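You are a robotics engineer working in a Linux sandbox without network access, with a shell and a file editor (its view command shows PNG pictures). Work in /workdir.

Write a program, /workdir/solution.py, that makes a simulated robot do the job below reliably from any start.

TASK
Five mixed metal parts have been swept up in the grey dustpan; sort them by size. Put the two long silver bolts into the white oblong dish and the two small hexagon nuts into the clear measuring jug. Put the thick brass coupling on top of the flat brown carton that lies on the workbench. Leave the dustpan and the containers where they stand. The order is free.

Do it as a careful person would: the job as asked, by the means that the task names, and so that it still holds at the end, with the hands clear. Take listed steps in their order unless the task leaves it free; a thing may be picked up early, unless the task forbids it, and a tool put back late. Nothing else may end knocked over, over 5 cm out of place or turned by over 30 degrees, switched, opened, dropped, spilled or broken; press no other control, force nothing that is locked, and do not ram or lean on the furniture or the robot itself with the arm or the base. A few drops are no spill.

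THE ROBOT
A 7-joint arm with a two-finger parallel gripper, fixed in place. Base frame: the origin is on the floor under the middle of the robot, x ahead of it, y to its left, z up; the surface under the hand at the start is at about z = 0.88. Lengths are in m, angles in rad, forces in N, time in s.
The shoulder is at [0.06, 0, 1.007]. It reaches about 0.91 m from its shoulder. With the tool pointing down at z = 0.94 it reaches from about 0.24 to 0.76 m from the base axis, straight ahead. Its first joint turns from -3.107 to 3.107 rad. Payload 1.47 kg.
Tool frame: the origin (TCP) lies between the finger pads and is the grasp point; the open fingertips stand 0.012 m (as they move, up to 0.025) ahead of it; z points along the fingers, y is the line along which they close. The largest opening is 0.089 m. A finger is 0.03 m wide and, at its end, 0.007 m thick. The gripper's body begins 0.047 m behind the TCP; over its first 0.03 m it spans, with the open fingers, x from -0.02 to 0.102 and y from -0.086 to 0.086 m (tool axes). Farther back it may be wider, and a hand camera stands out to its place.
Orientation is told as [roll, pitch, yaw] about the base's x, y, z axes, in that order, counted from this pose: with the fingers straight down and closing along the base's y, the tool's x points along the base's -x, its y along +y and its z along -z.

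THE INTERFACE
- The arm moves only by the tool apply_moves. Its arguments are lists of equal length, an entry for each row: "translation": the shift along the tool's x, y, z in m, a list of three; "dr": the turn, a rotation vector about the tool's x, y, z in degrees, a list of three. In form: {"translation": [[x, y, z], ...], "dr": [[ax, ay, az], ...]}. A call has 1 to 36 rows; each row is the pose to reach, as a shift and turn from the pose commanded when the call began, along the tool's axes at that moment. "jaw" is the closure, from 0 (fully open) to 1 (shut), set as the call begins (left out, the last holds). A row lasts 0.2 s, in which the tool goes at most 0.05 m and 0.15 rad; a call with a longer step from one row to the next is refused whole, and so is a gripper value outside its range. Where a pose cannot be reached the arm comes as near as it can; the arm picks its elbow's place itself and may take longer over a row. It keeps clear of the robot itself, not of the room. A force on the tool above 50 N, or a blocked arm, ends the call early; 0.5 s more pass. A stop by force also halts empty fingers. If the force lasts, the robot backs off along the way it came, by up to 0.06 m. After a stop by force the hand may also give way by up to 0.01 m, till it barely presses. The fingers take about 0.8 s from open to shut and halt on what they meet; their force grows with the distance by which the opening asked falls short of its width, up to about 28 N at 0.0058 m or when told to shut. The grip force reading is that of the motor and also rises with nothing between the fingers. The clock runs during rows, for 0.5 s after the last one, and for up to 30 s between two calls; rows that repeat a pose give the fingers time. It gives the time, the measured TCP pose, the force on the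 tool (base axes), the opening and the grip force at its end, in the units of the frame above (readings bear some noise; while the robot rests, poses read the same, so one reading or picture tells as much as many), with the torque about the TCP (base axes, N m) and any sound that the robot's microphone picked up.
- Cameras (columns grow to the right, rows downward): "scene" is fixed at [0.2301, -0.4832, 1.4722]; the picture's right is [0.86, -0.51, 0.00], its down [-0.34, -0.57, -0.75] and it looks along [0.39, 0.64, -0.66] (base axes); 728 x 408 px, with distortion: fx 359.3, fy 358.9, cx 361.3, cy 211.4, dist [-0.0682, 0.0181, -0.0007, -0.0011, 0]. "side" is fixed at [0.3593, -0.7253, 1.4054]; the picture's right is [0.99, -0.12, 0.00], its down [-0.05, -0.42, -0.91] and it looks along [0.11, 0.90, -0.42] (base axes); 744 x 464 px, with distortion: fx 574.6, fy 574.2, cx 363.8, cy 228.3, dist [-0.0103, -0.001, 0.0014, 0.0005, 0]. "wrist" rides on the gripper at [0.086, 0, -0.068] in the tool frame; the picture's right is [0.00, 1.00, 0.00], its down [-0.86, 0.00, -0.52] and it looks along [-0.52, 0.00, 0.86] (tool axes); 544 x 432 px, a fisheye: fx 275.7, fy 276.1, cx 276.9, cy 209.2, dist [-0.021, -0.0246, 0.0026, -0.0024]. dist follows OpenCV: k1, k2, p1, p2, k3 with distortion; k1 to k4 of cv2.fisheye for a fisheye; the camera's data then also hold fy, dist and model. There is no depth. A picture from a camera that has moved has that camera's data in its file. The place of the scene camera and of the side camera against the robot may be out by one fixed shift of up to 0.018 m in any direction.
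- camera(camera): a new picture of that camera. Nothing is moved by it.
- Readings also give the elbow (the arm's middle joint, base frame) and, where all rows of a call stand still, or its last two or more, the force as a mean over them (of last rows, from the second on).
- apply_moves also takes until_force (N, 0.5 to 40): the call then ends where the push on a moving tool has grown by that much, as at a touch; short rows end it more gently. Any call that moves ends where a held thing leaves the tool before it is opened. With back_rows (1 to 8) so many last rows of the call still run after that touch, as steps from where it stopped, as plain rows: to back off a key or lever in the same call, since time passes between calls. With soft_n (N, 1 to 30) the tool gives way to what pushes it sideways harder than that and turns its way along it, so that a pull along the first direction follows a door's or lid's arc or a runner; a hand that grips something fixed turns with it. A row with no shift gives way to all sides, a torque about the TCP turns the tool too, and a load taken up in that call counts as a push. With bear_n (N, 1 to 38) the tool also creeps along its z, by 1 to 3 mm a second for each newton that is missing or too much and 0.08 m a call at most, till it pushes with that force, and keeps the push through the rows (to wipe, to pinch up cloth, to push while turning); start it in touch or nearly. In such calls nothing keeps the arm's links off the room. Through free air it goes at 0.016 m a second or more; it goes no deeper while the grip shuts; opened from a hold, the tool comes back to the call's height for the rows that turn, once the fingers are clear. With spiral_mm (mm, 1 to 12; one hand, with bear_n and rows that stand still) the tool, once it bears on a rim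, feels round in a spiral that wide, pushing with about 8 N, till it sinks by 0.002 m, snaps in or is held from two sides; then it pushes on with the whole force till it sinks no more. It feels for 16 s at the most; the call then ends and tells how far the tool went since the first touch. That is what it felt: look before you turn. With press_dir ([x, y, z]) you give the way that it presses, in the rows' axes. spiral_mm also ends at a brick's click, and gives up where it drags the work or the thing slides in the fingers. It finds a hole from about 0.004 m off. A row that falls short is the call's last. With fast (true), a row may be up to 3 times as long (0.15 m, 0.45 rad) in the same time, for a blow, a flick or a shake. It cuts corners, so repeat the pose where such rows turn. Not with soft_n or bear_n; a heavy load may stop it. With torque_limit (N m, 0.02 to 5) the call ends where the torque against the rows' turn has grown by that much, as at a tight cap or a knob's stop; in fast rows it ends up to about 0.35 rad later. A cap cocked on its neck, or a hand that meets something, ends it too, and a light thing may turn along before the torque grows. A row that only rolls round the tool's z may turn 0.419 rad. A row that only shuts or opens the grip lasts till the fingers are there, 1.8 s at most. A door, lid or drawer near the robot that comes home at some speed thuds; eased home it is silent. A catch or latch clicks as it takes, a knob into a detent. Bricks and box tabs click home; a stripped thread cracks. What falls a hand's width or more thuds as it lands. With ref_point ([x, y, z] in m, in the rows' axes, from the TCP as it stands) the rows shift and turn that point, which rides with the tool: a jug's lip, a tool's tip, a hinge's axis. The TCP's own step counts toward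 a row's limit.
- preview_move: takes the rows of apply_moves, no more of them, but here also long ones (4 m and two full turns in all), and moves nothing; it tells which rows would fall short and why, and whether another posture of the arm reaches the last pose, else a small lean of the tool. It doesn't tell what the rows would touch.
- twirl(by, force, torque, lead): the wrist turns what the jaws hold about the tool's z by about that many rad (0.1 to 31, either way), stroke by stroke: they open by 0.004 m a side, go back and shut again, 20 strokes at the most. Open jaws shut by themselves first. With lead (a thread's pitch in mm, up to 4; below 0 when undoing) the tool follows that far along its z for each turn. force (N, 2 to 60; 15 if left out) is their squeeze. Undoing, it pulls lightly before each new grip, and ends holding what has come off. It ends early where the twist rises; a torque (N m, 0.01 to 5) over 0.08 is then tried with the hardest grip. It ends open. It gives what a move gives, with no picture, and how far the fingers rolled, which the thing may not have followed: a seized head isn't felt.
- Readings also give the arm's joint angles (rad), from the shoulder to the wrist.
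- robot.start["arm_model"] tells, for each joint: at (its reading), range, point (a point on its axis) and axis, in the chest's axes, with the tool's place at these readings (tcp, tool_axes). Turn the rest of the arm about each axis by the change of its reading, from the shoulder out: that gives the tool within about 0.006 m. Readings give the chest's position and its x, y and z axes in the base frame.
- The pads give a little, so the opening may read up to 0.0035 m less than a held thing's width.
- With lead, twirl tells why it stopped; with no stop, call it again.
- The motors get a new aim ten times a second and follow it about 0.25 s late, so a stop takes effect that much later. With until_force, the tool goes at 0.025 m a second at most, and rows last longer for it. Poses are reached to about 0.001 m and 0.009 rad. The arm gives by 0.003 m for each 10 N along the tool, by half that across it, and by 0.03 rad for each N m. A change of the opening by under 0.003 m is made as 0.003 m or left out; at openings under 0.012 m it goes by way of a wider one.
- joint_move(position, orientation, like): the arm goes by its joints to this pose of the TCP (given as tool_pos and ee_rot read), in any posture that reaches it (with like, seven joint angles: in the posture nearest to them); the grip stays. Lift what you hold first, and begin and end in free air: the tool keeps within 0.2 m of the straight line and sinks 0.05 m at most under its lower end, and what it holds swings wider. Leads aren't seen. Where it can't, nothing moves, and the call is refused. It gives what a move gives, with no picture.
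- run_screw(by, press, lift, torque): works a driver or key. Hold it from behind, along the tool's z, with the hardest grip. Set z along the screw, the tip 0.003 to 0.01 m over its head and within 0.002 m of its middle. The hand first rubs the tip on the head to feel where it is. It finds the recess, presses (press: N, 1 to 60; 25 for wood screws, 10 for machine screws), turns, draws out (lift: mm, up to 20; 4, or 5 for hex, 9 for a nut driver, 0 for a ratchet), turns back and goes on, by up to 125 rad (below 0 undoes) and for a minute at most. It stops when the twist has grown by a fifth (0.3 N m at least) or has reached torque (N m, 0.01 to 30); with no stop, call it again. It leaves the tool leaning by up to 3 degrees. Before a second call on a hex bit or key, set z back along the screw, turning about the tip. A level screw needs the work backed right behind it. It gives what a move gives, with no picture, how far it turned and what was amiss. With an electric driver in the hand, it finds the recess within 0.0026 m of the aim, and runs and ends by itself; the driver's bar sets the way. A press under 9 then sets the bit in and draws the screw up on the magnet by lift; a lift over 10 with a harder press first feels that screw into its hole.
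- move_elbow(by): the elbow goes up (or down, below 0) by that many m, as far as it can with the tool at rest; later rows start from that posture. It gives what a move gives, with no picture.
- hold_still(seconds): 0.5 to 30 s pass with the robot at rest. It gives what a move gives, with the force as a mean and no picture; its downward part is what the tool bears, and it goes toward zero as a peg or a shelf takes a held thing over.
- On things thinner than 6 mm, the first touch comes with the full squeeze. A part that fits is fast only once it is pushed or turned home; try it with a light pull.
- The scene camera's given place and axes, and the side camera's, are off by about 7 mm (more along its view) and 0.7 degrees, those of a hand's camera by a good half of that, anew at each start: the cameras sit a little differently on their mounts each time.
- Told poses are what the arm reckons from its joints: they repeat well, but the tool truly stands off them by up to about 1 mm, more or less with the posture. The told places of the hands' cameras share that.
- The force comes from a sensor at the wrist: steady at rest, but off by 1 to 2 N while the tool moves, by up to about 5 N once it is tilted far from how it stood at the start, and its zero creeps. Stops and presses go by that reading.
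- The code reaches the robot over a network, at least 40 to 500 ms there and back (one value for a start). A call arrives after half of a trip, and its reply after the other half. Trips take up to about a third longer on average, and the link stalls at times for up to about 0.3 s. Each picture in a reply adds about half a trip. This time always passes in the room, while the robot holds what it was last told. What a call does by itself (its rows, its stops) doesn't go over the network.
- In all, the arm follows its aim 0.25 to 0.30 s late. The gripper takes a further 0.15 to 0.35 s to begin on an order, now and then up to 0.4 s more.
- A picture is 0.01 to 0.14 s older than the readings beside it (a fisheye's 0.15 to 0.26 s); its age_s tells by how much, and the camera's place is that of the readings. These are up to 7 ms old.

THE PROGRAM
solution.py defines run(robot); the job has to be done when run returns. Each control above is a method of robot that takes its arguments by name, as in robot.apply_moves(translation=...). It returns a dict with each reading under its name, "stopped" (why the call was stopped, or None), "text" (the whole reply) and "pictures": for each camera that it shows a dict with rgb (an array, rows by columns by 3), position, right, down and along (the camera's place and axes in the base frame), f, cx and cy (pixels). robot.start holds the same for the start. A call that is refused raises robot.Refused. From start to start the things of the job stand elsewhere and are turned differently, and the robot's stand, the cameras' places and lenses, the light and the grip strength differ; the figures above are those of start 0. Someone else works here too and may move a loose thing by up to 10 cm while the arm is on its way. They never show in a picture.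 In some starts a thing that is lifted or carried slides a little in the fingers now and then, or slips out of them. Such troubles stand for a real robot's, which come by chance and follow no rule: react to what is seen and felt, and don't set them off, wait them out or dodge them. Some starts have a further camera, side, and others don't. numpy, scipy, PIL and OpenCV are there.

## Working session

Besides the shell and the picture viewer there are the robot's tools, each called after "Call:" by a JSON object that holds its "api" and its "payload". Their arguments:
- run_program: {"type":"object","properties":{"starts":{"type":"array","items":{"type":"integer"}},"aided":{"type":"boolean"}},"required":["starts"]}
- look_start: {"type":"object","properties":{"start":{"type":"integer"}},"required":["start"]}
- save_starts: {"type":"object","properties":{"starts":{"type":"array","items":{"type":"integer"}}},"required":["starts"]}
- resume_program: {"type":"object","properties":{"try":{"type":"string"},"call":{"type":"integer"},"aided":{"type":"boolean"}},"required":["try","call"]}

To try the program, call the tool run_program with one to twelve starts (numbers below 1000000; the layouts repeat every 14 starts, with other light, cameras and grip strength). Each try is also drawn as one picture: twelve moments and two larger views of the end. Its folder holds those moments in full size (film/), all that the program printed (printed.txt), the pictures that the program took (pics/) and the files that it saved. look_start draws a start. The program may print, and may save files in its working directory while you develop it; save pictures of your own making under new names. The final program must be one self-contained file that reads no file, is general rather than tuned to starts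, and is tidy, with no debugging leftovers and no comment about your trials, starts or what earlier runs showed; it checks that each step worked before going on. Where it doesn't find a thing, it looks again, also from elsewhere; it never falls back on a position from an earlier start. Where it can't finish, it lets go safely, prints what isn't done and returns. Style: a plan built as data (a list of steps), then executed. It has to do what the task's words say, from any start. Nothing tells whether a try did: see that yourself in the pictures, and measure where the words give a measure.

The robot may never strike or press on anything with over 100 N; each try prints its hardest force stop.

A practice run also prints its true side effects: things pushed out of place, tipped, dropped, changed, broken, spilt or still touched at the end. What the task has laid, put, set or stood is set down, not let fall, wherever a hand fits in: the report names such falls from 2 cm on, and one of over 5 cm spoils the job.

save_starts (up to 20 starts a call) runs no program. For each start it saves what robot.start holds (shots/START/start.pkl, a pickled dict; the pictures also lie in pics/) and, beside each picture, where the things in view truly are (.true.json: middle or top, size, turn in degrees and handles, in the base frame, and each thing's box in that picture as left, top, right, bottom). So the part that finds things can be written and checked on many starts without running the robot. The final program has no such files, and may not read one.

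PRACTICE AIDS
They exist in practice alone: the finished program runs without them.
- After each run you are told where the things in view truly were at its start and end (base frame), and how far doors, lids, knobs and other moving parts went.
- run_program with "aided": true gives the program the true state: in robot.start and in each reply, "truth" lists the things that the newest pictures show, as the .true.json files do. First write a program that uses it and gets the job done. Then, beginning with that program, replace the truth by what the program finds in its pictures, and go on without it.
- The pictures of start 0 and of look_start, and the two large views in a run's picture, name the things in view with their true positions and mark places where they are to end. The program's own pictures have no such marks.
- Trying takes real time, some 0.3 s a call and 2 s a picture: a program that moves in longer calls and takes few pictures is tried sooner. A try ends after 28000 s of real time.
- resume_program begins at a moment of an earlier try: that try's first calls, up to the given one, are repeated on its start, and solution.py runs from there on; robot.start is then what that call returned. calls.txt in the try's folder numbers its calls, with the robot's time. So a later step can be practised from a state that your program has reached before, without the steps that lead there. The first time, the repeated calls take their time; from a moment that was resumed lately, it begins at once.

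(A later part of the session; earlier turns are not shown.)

View /workdir/dev/m_scene0.png

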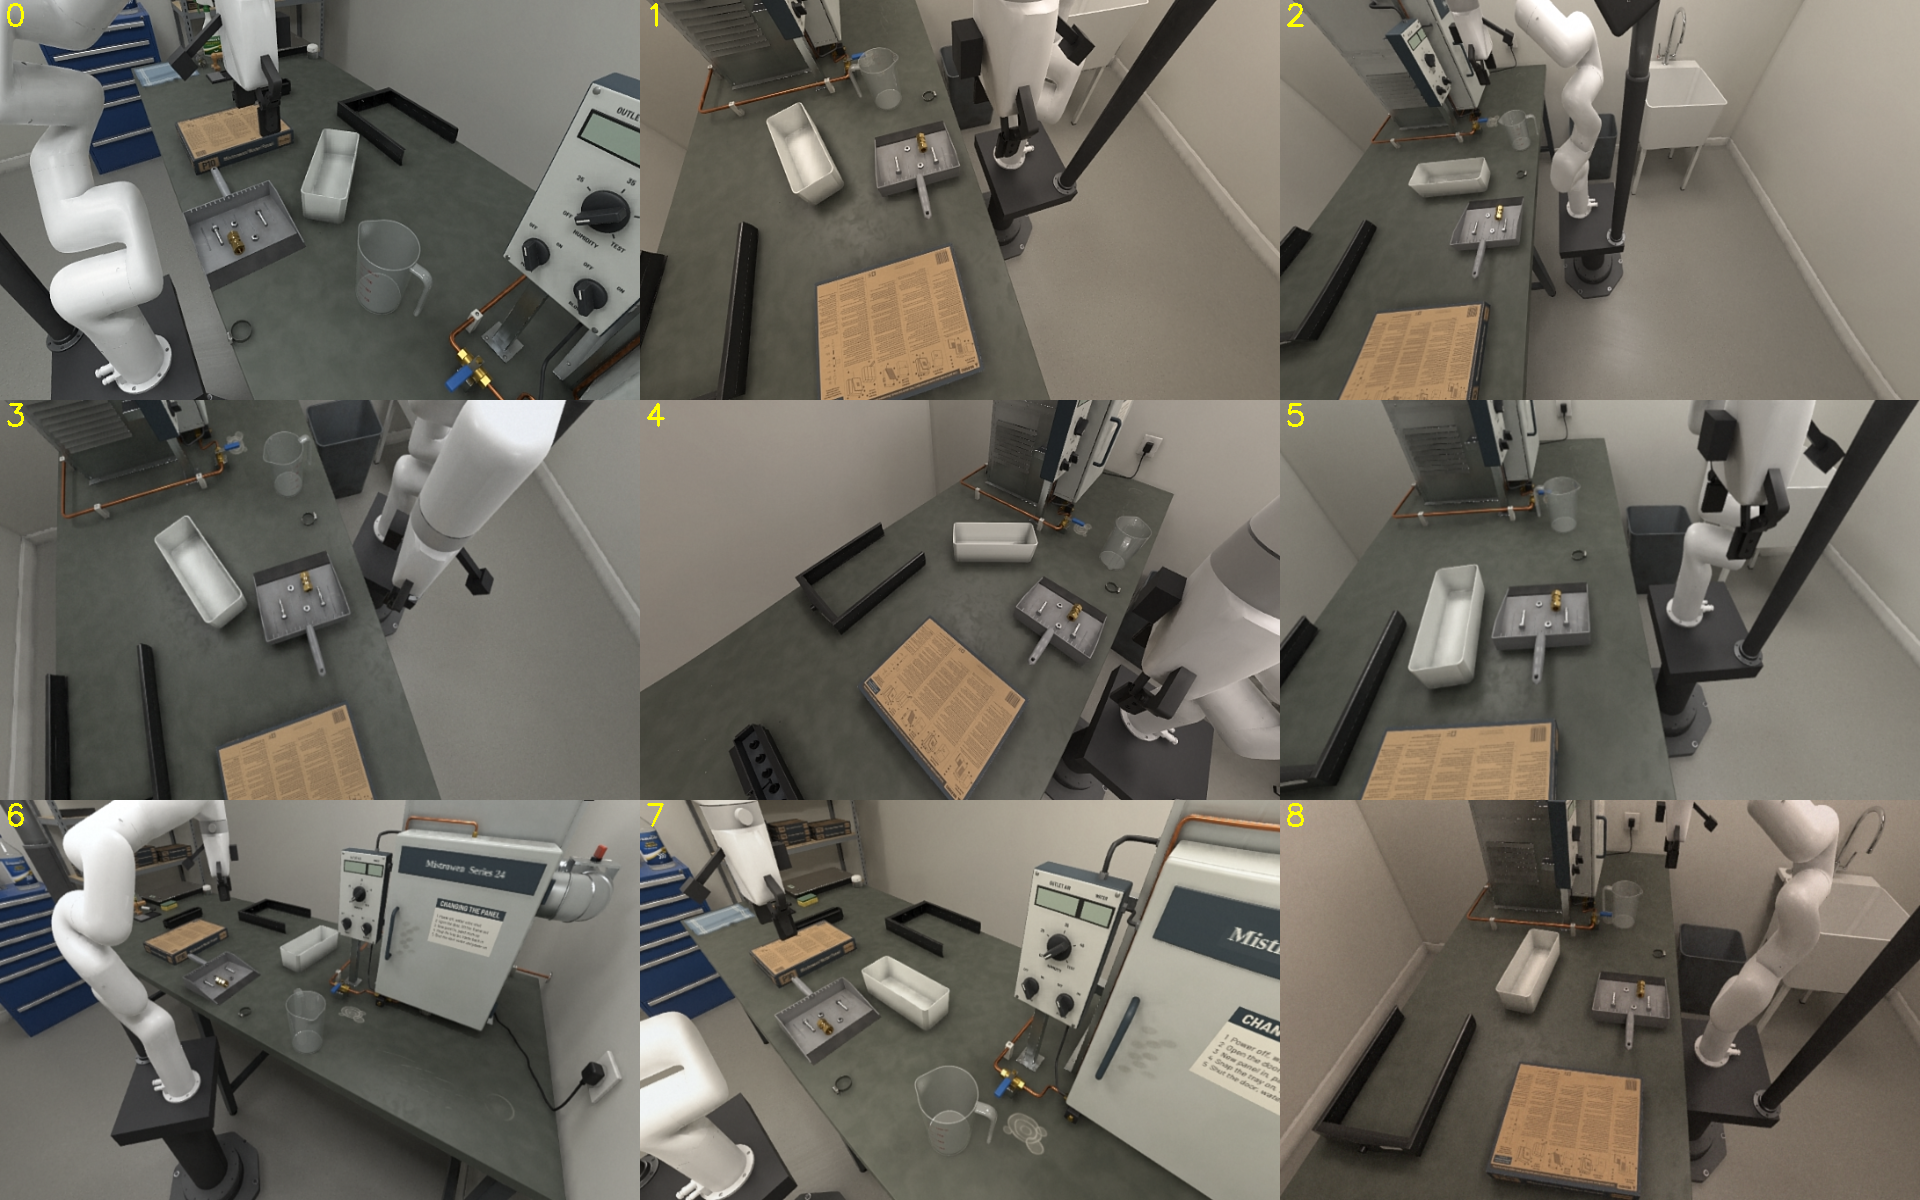

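View /workdir/dev/m_wrist0.png

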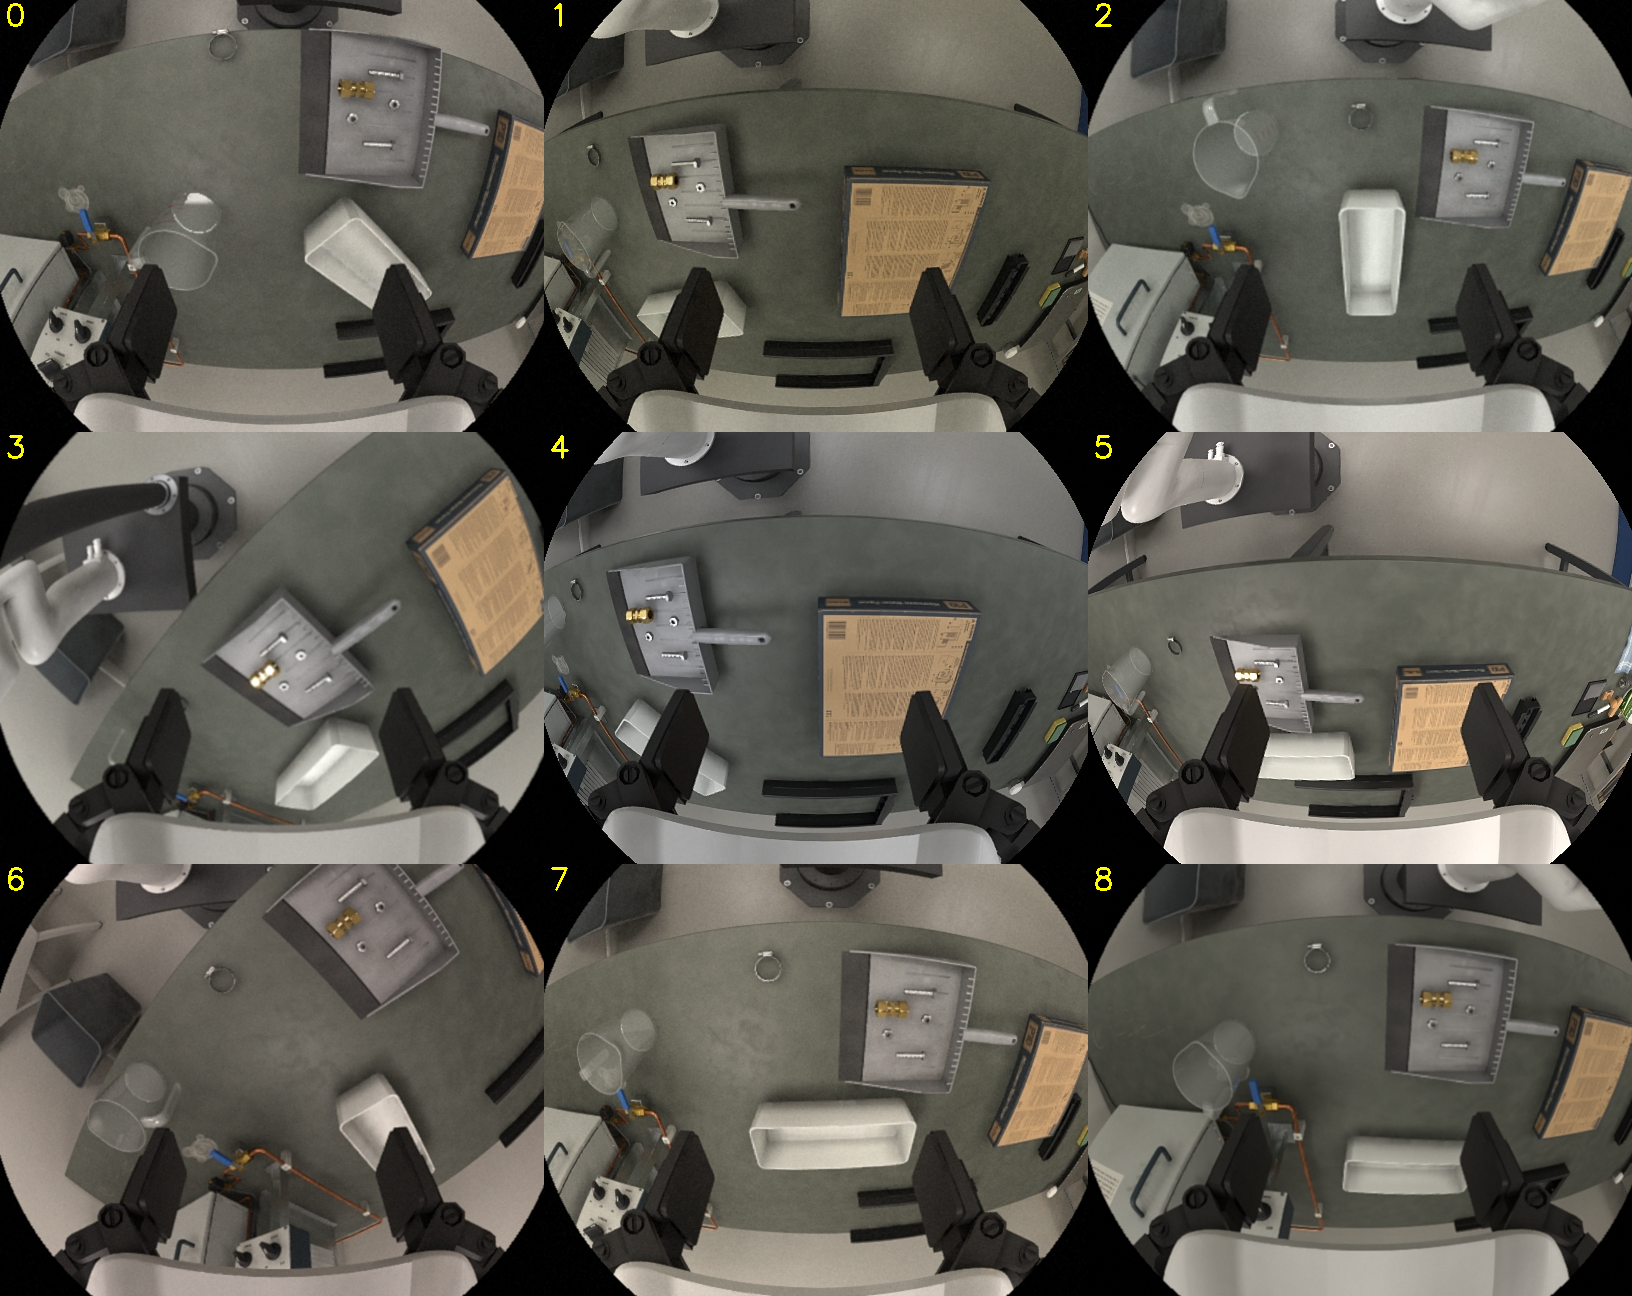

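View /workdir/dev/m_wrist1.png

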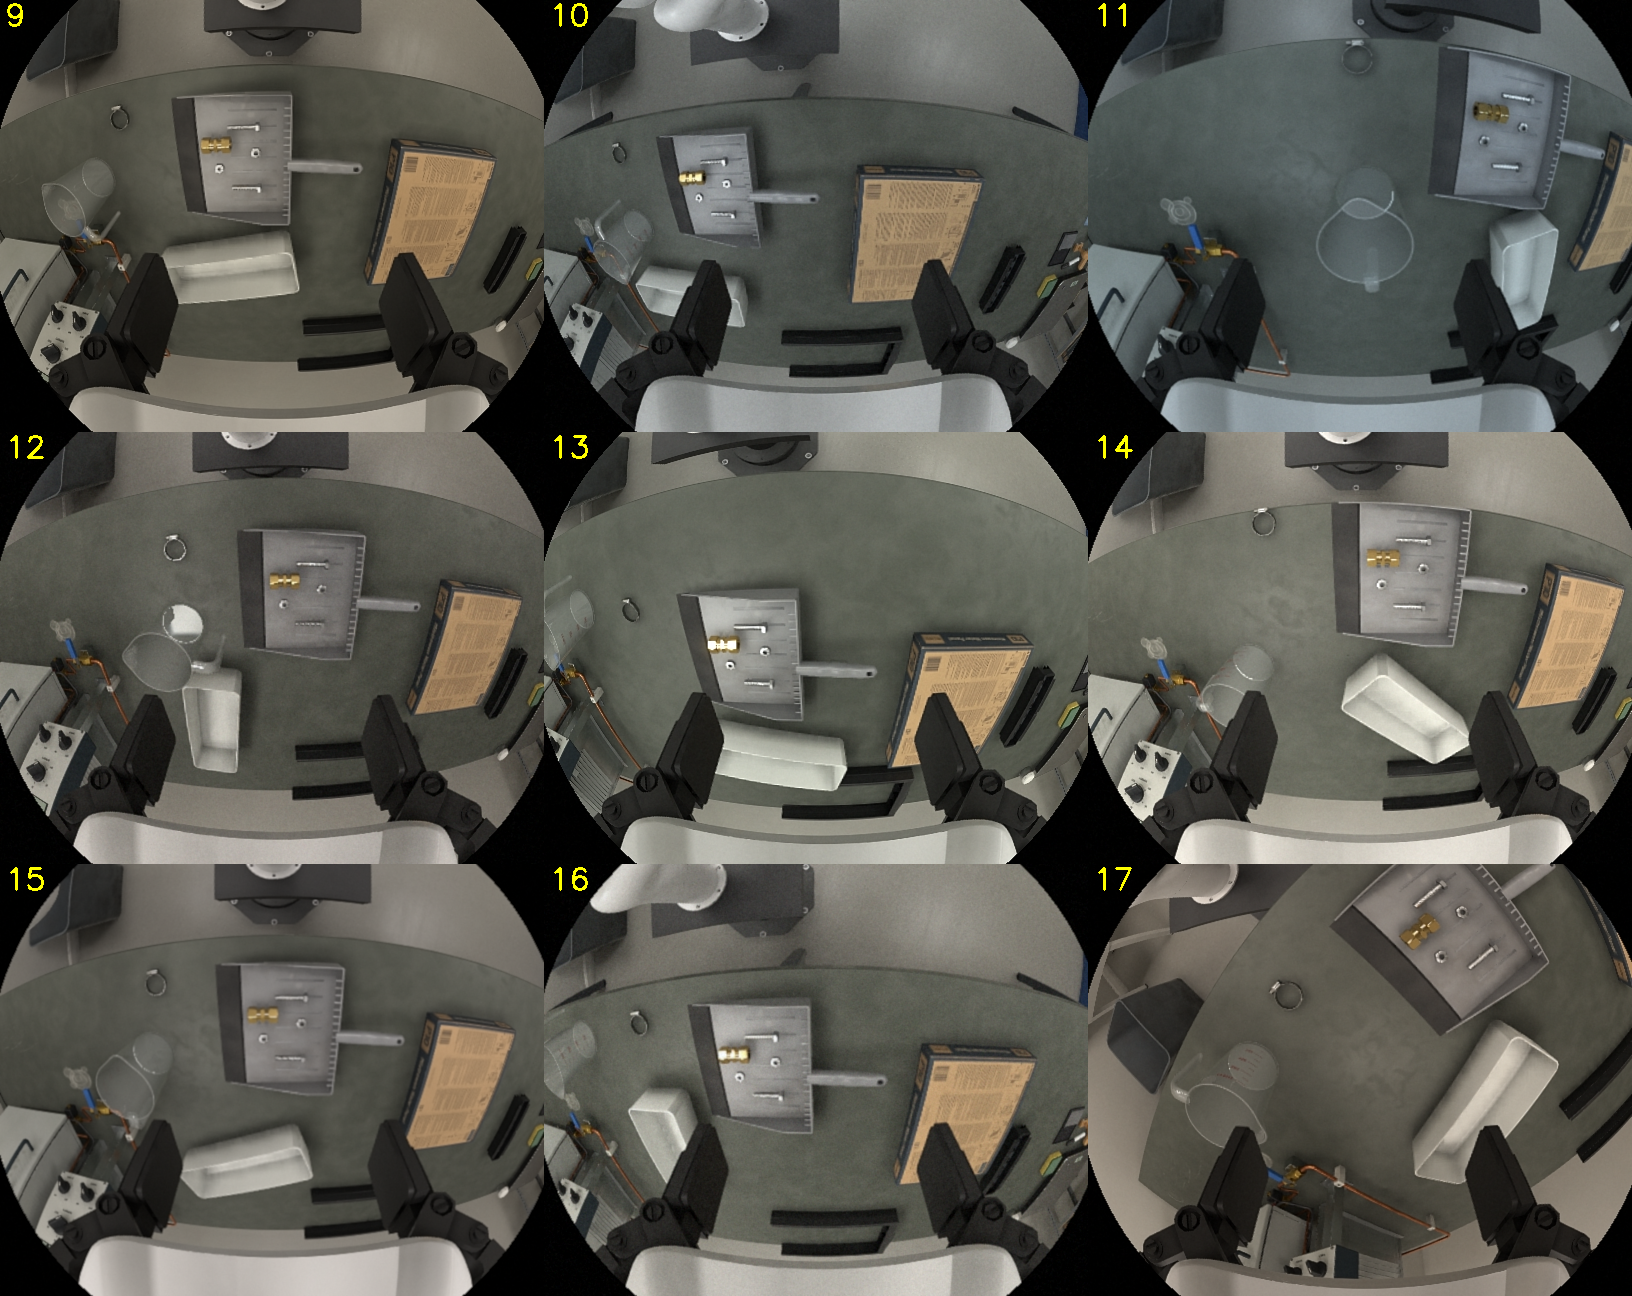

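```bash
cd /workdir; cat > solution.py <<'E'
import numpy as np, time, pickle
from scipy.spatial.transform import Rotation as Rot
R0=np.diag([-1.,1,-1])
def Rof(r): return Rot.from_euler('xyz',r['ee_rot']).as_matrix()@R0
def down(yaw,pitch=0): return Rot.from_euler('ZY',[yaw,pitch],degrees=True).as_matrix()@R0
def run(robot):
    S={'r':robot.start}
    def go(p,R,**k):
        r=S['r']; p0=np.array(r['tool_pos']); Rc=Rof(r)
        d=Rc.T@(np.array(p)-p0); w=Rot.from_matrix(Rc.T@R).as_rotvec()
        n=int(max(2,np.ceil(np.linalg.norm(d)/0.04),np.ceil(np.linalg.norm(w)/0.13)))
        t=time.time()
        r=robot.apply_moves(translation=[(d*i/n).tolist() for i in range(1,n+1)],dr=[np.degrees(w*i/n).tolist() for i in range(1,n+1)],**k)
        S['r']=r
        print(p,r['text'],list(r['pictures']),list(r),time.time()-t,'\n')
        return r
    print(robot.start['truth'][0])
    go([0.42,-0.25,1.15],down(0))
    r=robot.camera(camera='side'); print(r['text'],list(r))
    go([0.42,-0.25,1.15],down(90))
    robot.camera(camera='side')
    for j in [0.5,0.65,0.8,1.0]:
        go([0.42,-0.25,1.15],down(90),jaw=j)
        r=robot.hold_still(seconds=1); print(r['text'])
        robot.camera(camera='side')
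    go([0.42,-0.25,1.15],down(0))
    robot.camera(camera='side')
    go([0.42,0.11,1.1],down(0,20),jaw=0)
    go([0.39,0.11,1.02],down(0))
    go([0.37,0.11,1.0],down(90))
    go([0.37,0.11,1.0],down(-90))
    r=robot.preview_move(translation=[[0,-0.5,0.05],[0,0.5,0.05]],dr=[[0,0,0],[0,0,0]]); print(r)
E
```

```text
(no output)
```

Call:
{"api": "run_program", "payload": {"starts": [0], "aided": true}}

```text
start 0: the program ran to its end; ended at 39 s after 23 calls; force stops 0; side effects: none; picture: runs/002_start0/film.png
truly, at the start (base frame, m): bolt middle [0.431, 0.12, 0.892], turned -90.0 degrees; soaking dish middle [0.672, 0.144, 0.922], turned -133.0 degrees; bolt middle [0.311, 0.12, 0.892], turned -90.0 degrees; nut middle [0.391, 0.07, 0.888], turned -90.0 degrees; measuring jug middle [0.571, -0.218, 0.952], turned -78.0 degrees; nut middle [0.361, 0.14, 0.888], turned -90.0 degrees; brass coupling middle [0.341, 0.07, 0.898], turned -90.0 degrees; water panel carton middle [0.502, 0.53, 0.905], turned 0.0 degrees; hose clip middle [0.271, -0.13, 0.886], turned -90.0 degrees; dustpan middle [0.371, 0.158, 0.912], turned -90.0 degrees
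truly, at the end (base frame, m): bolt middle [0.431, 0.12, 0.892], turned -90.0 degrees; soaking dish middle [0.672, 0.144, 0.922], turned -133.0 degrees; bolt middle [0.311, 0.12, 0.892], turned -90.0 degrees; nut middle [0.391, 0.07, 0.888], turned -90.0 degrees; measuring jug middle [0.571, -0.218, 0.952], turned -78.0 degrees; nut middle [0.361, 0.14, 0.888], turned -90.0 degrees; brass coupling middle [0.341, 0.07, 0.898], turned -90.0 degrees; water panel carton middle [0.502, 0.53, 0.905], turned 0.0 degrees; dustpan middle [0.371, 0.158, 0.912], turned -90.0 degrees; hose clip middle [0.271, -0.13, 0.886], turned -90.0 degrees; carton flap middle [0.328, 0.53, 0.904], turned to -0.0 degrees (shut 0.0, open 170.0)
truly, parts that move: power switch turns from 0 (shut) to 70 (open) degrees: 0 at the start, 0 to 0 on the way, 0 at the end; water valve lever turns from 0 (shut) to 90 (open) degrees: 0 at the start, 0 to 0 on the way, 0 at the end; humidity dial turns from 0 (shut) to 270 (open) degrees: 0 at the start, 0 to 0 on the way, 0 at the end; blower switch turns from 0 (shut) to 70 (open) degrees: 0 at the start, 0 to 0 on the way, 0 at the end; carton flap turns from 0 (shut) to 170 (open) degrees: -0 at the start, -0 to -0 on the way, -0 at the end
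82, -1.265, 0.92, 2.323, 0.892, 1.787, -2.112]
elbow: [-0.004, 0.2648, 1.1249]
joints allow a turn about the tool's z of: [5.585, 0.0]
chest position: [0.0001, 0.0001, 1.0069]
chest axes: [[1.0, 0.0, 0.0], [0.0, 1.0, 0.0], [0.0, 0.0, 1.0]] [] ['stopped', 'text', 'time', 'tool_pos', 'ee_rot', 'contact_force', 'torque', 'finger_gap', 'grip_force', 'joint angles', 'elbow', "joints allow a turn about the tool's z of", 'chest position', 'chest axes', 'truth', 'pictures'] 3.3400776386260986 

{'stopped': None, 'text': "would fall short: row 1, 2 (row 1: the arm would meet the robot's body; short by 0.363 m and 0.0 rad; no clear posture reaches the last pose from here)", 'would fall short': "row 1, 2 (row 1: the arm would meet the robot's body; short by 0.363 m and 0.0 rad; no clear posture reaches the last pose from here)", 'truth': [{'name': 'bolt', 'centre': [0.431, 0.12, 0.892], 'size': [0.058, 0.02, 0.017], 'yaw': -90.0, 'tilt': 0, 'foot_top_z': [0.883, 0.901]}, {'name': 'soaking dish', 'centre': [0.672, 0.144, 0.922], 'size': [0.31, 0.12, 0.085], 'yaw': -133.0, 'tilt': 0, 'foot_top_z': [0.88, 0.965]}, {'name': 'bolt', 'centre': [0.311, 0.12, 0.892], 'size': [0.058, 0.02, 0.017], 'yaw': -90.0, 'tilt': 0, 'foot_top_z': [0.883, 0.901]}, {'name': 'nut', 'centre': [0.391, 0.07, 0.888], 'size': [0.019, 0.016, 0.008], 'yaw': -90.0, 'tilt': 0, 'foot_top_z': [0.884, 0.892]}, {'name': 'measuring jug', 'centre': [0.571, -0.218, 0.952], 'size': [0.173, 0.12, 0.145], 'yaw': -78.0, 'tilt': 0, 'foot_top_z': [0.88, 1.025], 'handles': [[0.588, -0.297, 0.96]]}, {'name': 'nut', 'centre': [0.361, 0.14, 0.888], 'size': [0.019, 0.016, 0.008], 'yaw': -90.0, 'tilt': 0, 'foot_top_z': [0.883, 0.892]}, {'name': 'brass coupling', 'centre': [0.341, 0.07, 0.898], 'size': [0.052, 0.031, 0.027], 'yaw':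 -90.0, 'tilt': 0, 'foot_top_z': [0.884, 0.911]}, {'name': 'water panel carton', 'centre': [0.502, 0.53, 0.905], 'size': [0.346, 0.264, 0.05], 'yaw': 0.0, 'tilt': 0, 'foot_top_z': [0.88, 0.93]}, {'name': 'dustpan', 'centre': [0.371, 0.158, 0.912], 'size': [0.343, 0.245, 0.064], 'yaw': -90.0, 'tilt': 0, 'foot_top_z': [0.88, 0.944], 'handles': [[0.371, 0.277, 0.929]]}, {'name': 'hose clip', 'centre': [0.271, -0.13, 0.886], 'size': [0.042, 0.049, 0.012], 'yaw': -90.0, 'tilt': 0, 'foot_top_z': [0.88, 0.892]}, {'name': 'carton flap', 'centre': [0.328, 0.53, 0.904], 'moves': 'turns', 'axis': [0.0, -1.0, 0.0], 'pivot': [0.328, 0.53, 0.881], 'now': -0.0, 'shut_open': [0.0, 170.0]}], 'pictures': {}}
```

```bash
cd /workdir; ls -R runs/002_start0 | head -60; cat runs/002_start0/calls.txt | cut -c1-150; grep -v -E "^chest|^elbow|^torque" runs/002_start0/printed.txt | cut -c1-250 | head -120
```

```text
runs/002_start0:
calls.txt
film
film.png
pics
printed.txt
solution.py

runs/002_start0/film:
00_0s.png
01_6s.png
02_6s.png
03_12s.png
04_17s.png
05_17s.png
06_24s.png
07_24s.png
08_33s.png
09_38s.png
10_38s.png
11_39s.png

runs/002_start0/pics:
000_scene.json
000_scene.png
000_side.json
000_side.png
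000_wrist.json
000_wrist.png
002_side.json
002_side.png
005_side.json
005_side.png
008_side.json
008_side.png
012_side.json
012_side.png
016_side.json
016_side.png
019_side.json
019_side.png
022_side.json
022_side.png
1 1.9 s apply_moves
2 2.2 s camera
3 5.8 s apply_moves
4 6.1 s camera
5 8.1 s apply_moves
6 9.9 s hold_still
7 10.2 s camera
8 11.6 s apply_moves
9 13.4 s hold_still
10 13.7 s camera
11 15.1 s apply_moves
12 16.9 s hold_still
13 17.2 s camera
14 18.6 s apply_moves
15 20.4 s hold_still
16 20.7 s camera
17 24.3 s apply_moves
18 24.7 s camera
19 27.7 s apply_moves
20 29.1 s apply_moves
21 32.5 s apply_moves
22 38.4 s apply_moves
23 38.7 s preview_move
{'name': 'bolt', 'centre': [0.431, 0.12, 0.892], 'size': [0.058, 0.02, 0.017], 'yaw': -90.0, 'tilt': 0, 'foot_top_z': [0.883, 0.901]}
[0.42, -0.25, 1.15] time: 1.9
tool_pos: [0.4204, -0.2496, 1.1501]
ee_rot: [0.004, 0.002, 0.002]
contact_force: [0.2, -0.2, -0.2]
finger_gap: 0.0888
grip_force: 0.1
joint angles: [-2.107, -0.389, 1.18, 1.602, 0.361, 1.689, 2.231]
joints allow a turn about the tool's z of: [1.396, -5.411]

taken ['stopped', 'text', 'taken', 'truth', 'pictures']
[0.42, -0.25, 1.15] time: 5.8
tool_pos: [0.4193, -0.2509, 1.15]
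ee_rot: [0.0, 0.002, 1.571]
contact_force: [-0.1, -0.2, -0.1]
finger_gap: 0.0888
grip_force: 0.0
joint angles: [-1.747, -0.199, 0.995, 1.62, 0.166, 1.63, 0.819]
joints allow a turn about the tool's z of: [2.967, -3.84]

[0.42, -0.25, 1.15] time: 8.1
tool_pos: [0.4205, -0.2496, 1.15]
ee_rot: [0.0, 0.002, 1.569]
contact_force: [0.2, -0.2, 0.1]
finger_gap: 0.044
grip_force: 0.0
joint angles: [-1.745, -0.202, 0.997, 1.62, 0.168, 1.63, 0.824]
joints allow a turn about the tool's z of: [2.967, -3.84]

time: 9.9
tool_pos: [0.4205, -0.2496, 1.15]
ee_rot: [0.0, 0.002, 1.569]
contact_force: [0.1, -0.2, 0.1]
mean force: [0.04, -0.09, 0.03]
finger_gap: 0.044
grip_force: 0.1
joint angles: [-1.745, -0.202, 0.997, 1.62, 0.168, 1.63, 0.824]
[0.42, -0.25, 1.15] time: 11.6
tool_pos: [0.4198, -0.2506, 1.1501]
ee_rot: [0.0, 0.002, 1.567]
contact_force: [0.1, -0.1, 0.1]
finger_gap: 0.0312
grip_force: 0.0
joint angles: [-1.747, -0.201, 0.995, 1.62, 0.168, 1.63, 0.824]
joints allow a turn about the tool's z of: [2.967, -3.84]

time: 13.4
tool_pos: [0.4199, -0.2505, 1.1501]
ee_rot: [0.0, 0.002, 1.569]
contact_force: [0.0, 0.1, -0.1]
mean force: [0.0, 0.0, 0.0]
finger_gap: 0.0312
grip_force: 0.0
joint angles: [-1.747, -0.201, 0.995, 1.62, 0.168, 1.63, 0.824]
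[0.42, -0.25, 1.15] time: 15.1
tool_pos: [0.4203, -0.2495, 1.1499]
ee_rot: [0.0, 0.002, 1.569]
contact_force: [-0.1, 0.1, -0.1]
finger_gap: 0.018
grip_force: 0.1
joint angles: [-1.745, -0.201, 0.997, 1.62, 0.168, 1.63, 0.826]
joints allow a turn about the tool's z of: [2.967, -3.84]

time: 16.9
tool_pos: [0.4203, -0.2496, 1.1499]
ee_rot: [0.0, 0.002, 1.569]
contact_force: [0.0, 0.0, 0.1]
mean force: [-0.04, 0.05, 0.01]
finger_gap: 0.018
grip_force: 0.0
joint angles: [-1.745, -0.201, 0.997, 1.62, 0.168, 1.63, 0.826]
[0.42, -0.25, 1.15] time: 18.6
tool_pos: [0.4203, -0.2497, 1.1498]
ee_rot: [0.0, 0.002, 1.578]
contact_force: [0.1, 0.2, -0.1]
finger_gap: 0.0
grip_force: 21.9
joint angles: [-1.744, -0.201, 0.995, 1.62, 0.168, 1.63, 0.817]
joints allow a turn about the tool's z of: [2.967, -3.84]

time: 20.4
tool_pos: [0.4203, -0.2496, 1.1499]
ee_rot: [0.0, 0.002, 1.578]
contact_force: [0.0, 0.0, 0.0]
mean force: [0.0, 0.01, -0.1]
finger_gap: 0.0
grip_force: 21.4
joint angles: [-1.744, -0.201, 0.995, 1.62, 0.168, 1.63, 0.817]
[0.42, -0.25, 1.15] time: 24.3
tool_pos: [0.4192, -0.2501, 1.1494]
ee_rot: [0.003, -0.005, -0.002]
contact_force: [0.1, 0.1, 0.2]
finger_gap: 0.0
grip_force: 21.5
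joint angles: [-2.089, -0.389, 1.162, 1.613, 0.363, 1.682, 2.229]
joints allow a turn about the tool's z of: [1.396, -5.411]

[0.42, 0.11, 1.1] time: 27.7
tool_pos: [0.4201, 0.1107, 1.1016]
ee_rot: [-0.004, 0.351, -0.002]
contact_force: [-0.2, -0.1, 0.1]
finger_gap: 0.0888
grip_force: 0.1
joint angles: [-1.649, -0.853, 1.182, 1.602, 0.658, 2.162, 2.714]
joints allow a turn about the tool's z of: [0.873, -6.283]

[0.39, 0.11, 1.02] time: 29.1
tool_pos: [0.3894, 0.1095, 1.02]
ee_rot: [0.009, 0.004, 0.0]
contact_force: [-0.1, 0.0, 0.1]
finger_gap: 0.0888
grip_force: 0.1
joint angles: [-1.251, -1.199, 0.93, 2.224, 0.878, 1.801, 2.604]
joints allow a turn about the tool's z of: [0.873, -0.349]

[0.37, 0.11, 1.0] time: 32.5
tool_pos: [0.3706, 0.1102, 0.9997]
ee_rot: [-0.002, 0.0, 1.574]
contact_force: [0.0, -0.1, -0.2]
finger_gap: 0.0888
```

```bash
cd /workdir; python3 -c "
import cv2,numpy as np
ims=[cv2.imread(f'runs/002_start0/pics/{n}_side.png')[0:330,160:580] for n in ['002','005','008','016','019','022']]
ims=[cv2.resize(i,None,fx=1.5,fy=1.5,interpolation=cv2.INTER_CUBIC) for i in ims]
cv2.imwrite('dev/a.png',np.vstack([np.hstack(ims[:3]),np.hstack(ims[3:])]))"; tail -50 runs/002_start0/printed.txt | grep -v -E "^chest|^torque" | cut -c1-200
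```

```text
contact_force: [-0.2, -0.1, 0.1]
finger_gap: 0.0888
grip_force: 0.1
joint angles: [-1.649, -0.853, 1.182, 1.602, 0.658, 2.162, 2.714]
elbow: [0.125, 0.2028, 1.2149]
joints allow a turn about the tool's z of: [0.873, -6.283]

[0.39, 0.11, 1.02] time: 29.1
tool_pos: [0.3894, 0.1095, 1.02]
ee_rot: [0.009, 0.004, 0.0]
contact_force: [-0.1, 0.0, 0.1]
finger_gap: 0.0888
grip_force: 0.1
joint angles: [-1.251, -1.199, 0.93, 2.224, 0.878, 1.801, 2.604]
elbow: [0.018, 0.2609, 1.1428]
joints allow a turn about the tool's z of: [0.873, -0.349]

[0.37, 0.11, 1.0] time: 32.5
tool_pos: [0.3706, 0.1102, 0.9997]
ee_rot: [-0.002, 0.0, 1.574]
contact_force: [0.0, -0.1, -0.2]
finger_gap: 0.0888
grip_force: 0.1
joint angles: [-1.18, -1.262, 0.923, 2.323, 0.892, 1.782, 1.025]
elbow: [-0.0039, 0.265, 1.1259]
joints allow a turn about the tool's z of: [2.443, 0.0]

[0.37, 0.11, 1.0] time: 38.4
tool_pos: [0.3701, 0.1101, 1.0002]
ee_rot: [0.002, 0.0, -1.572]
contact_force: [0.1, -0.1, -0.1]
finger_gap: 0.0888
grip_force: 0.0
joint angles: [-1.182, -1.265, 0.92, 2.323, 0.892, 1.787, -2.112]
elbow: [-0.004, 0.2648, 1.1249]
joints allow a turn about the tool's z of: [5.585, 0.0]

{'stopped': None, 'text': "would fall short: row 1, 2 (row 1: the arm would meet the robot's body; short by 0.363 m and 0.0 rad; no clear posture reaches the last pose from here)", 'would fall short':
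```

View /workdir/dev/a.png

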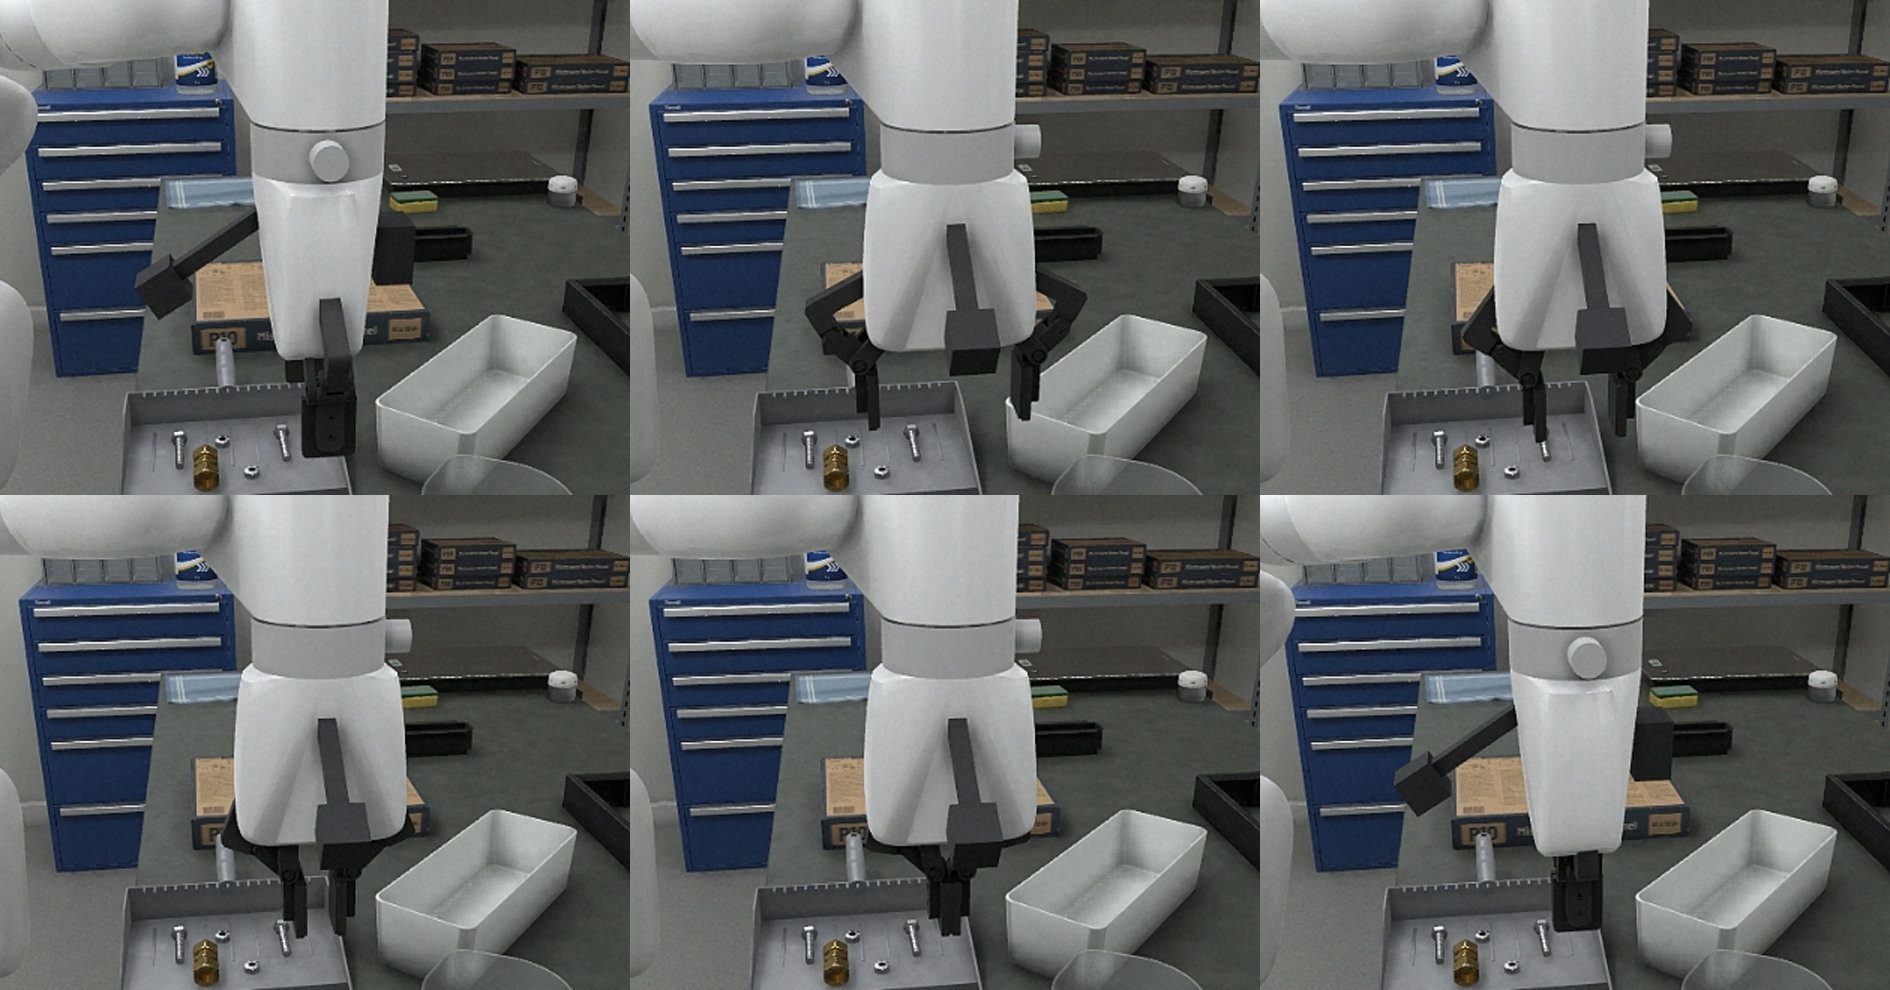

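```bash
cd /workdir; cat > dev/util.py <<'E'
import json,cv2,numpy as np,pickle,glob
from scipy.spatial.transform import Rotation as Rot
R0=np.diag([-1.,1,-1])
def load(path):
    p=json.load(open(path.replace('.png','.json')))
    p={k:(np.array(v) if isinstance(v,list) else v) for k,v in p.items()}
    p['rgb']=cv2.imread(path)[:,:,::-1].copy(); return p
def project(p,P):
    P=np.asarray(P,float); d=P-p['position']
    x,y,z=d@p['right'],d@p['down'],d@p['along']; k=p['dist']
    if p['model']=='fisheye':
        r=np.hypot(x,y)+1e-12; t=np.arctan2(r,z); t2=t*t
        s=t*(1+t2*(k[0]+t2*(k[1]+t2*(k[2]+t2*k[3]))))/r
        u,v=x*s,y*s
    else:
        x,y=x/z,y/z; r2=x*x+y*y; s=1+r2*(k[0]+r2*(k[1]+r2*k[4]))
        u=x*s+2*k[2]*x*y+k[3]*(r2+2*x*x); v=y*s+k[2]*(r2+2*y*y)+2*k[3]*x*y
    return np.stack([p['f']*u+p['cx'],p['fy']*v+p['cy']],-1)
def plane(p,o,a,b,ra,rb,res):
    A,B=np.meshgrid(np.arange(ra[0],ra[1],res),np.arange(rb[0],rb[1],res))
    uv=project(p,np.array(o)+A[...,None]*np.array(a)+B[...,None]*np.array(b)).astype('f4')
    return cv2.remap(p['rgb'][:,:,::-1],uv[...,0],uv[...,1],cv2.INTER_CUBIC)
def grid(im,ra,rb,res,step=0.02):
    o=im.copy()
    for a in np.arange(np.ceil(ra[0]/step)*step,ra[1],step):
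        x=int(round((a-ra[0])/res)); cv2.line(o,(x,0),(x,o.shape[0]),(0,255,255),1); cv2.putText(im,f'{a*100:.0f}',(x+2,12),0,.4,(0,0,255))
    for b in np.arange(np.ceil(rb[0]/step)*step,rb[1],step):
        y=int(round((b-rb[0])/res)); cv2.line(o,(0,y),(o.shape[1],y),(0,255,255),1); cv2.putText(im,f'{b*100:.0f}',(2,y-2),0,.4,(0,0,255))
    return cv2.addWeighted(im,.75,o,.25,0)
E
python3 -c "
import sys; sys.path.insert(0,'dev')
from util import *
out=[]
for n in ['022','005','016']:
    p=load(f'runs/002_start0/pics/{n}_side.png')
    ra,rb=(-.12,.1),(-.2,.05)
    im=plane(p,[.42,-.25,1.15],[1,0,0],[0,0,-1],ra,rb,.0004)
    im=(255*(im/255.)**.6).astype('u1')
    out.append(grid(im,ra,rb,.0004))
cv2.imwrite('dev/a.png',np.hstack(out))"
```

```text
(no output)
```

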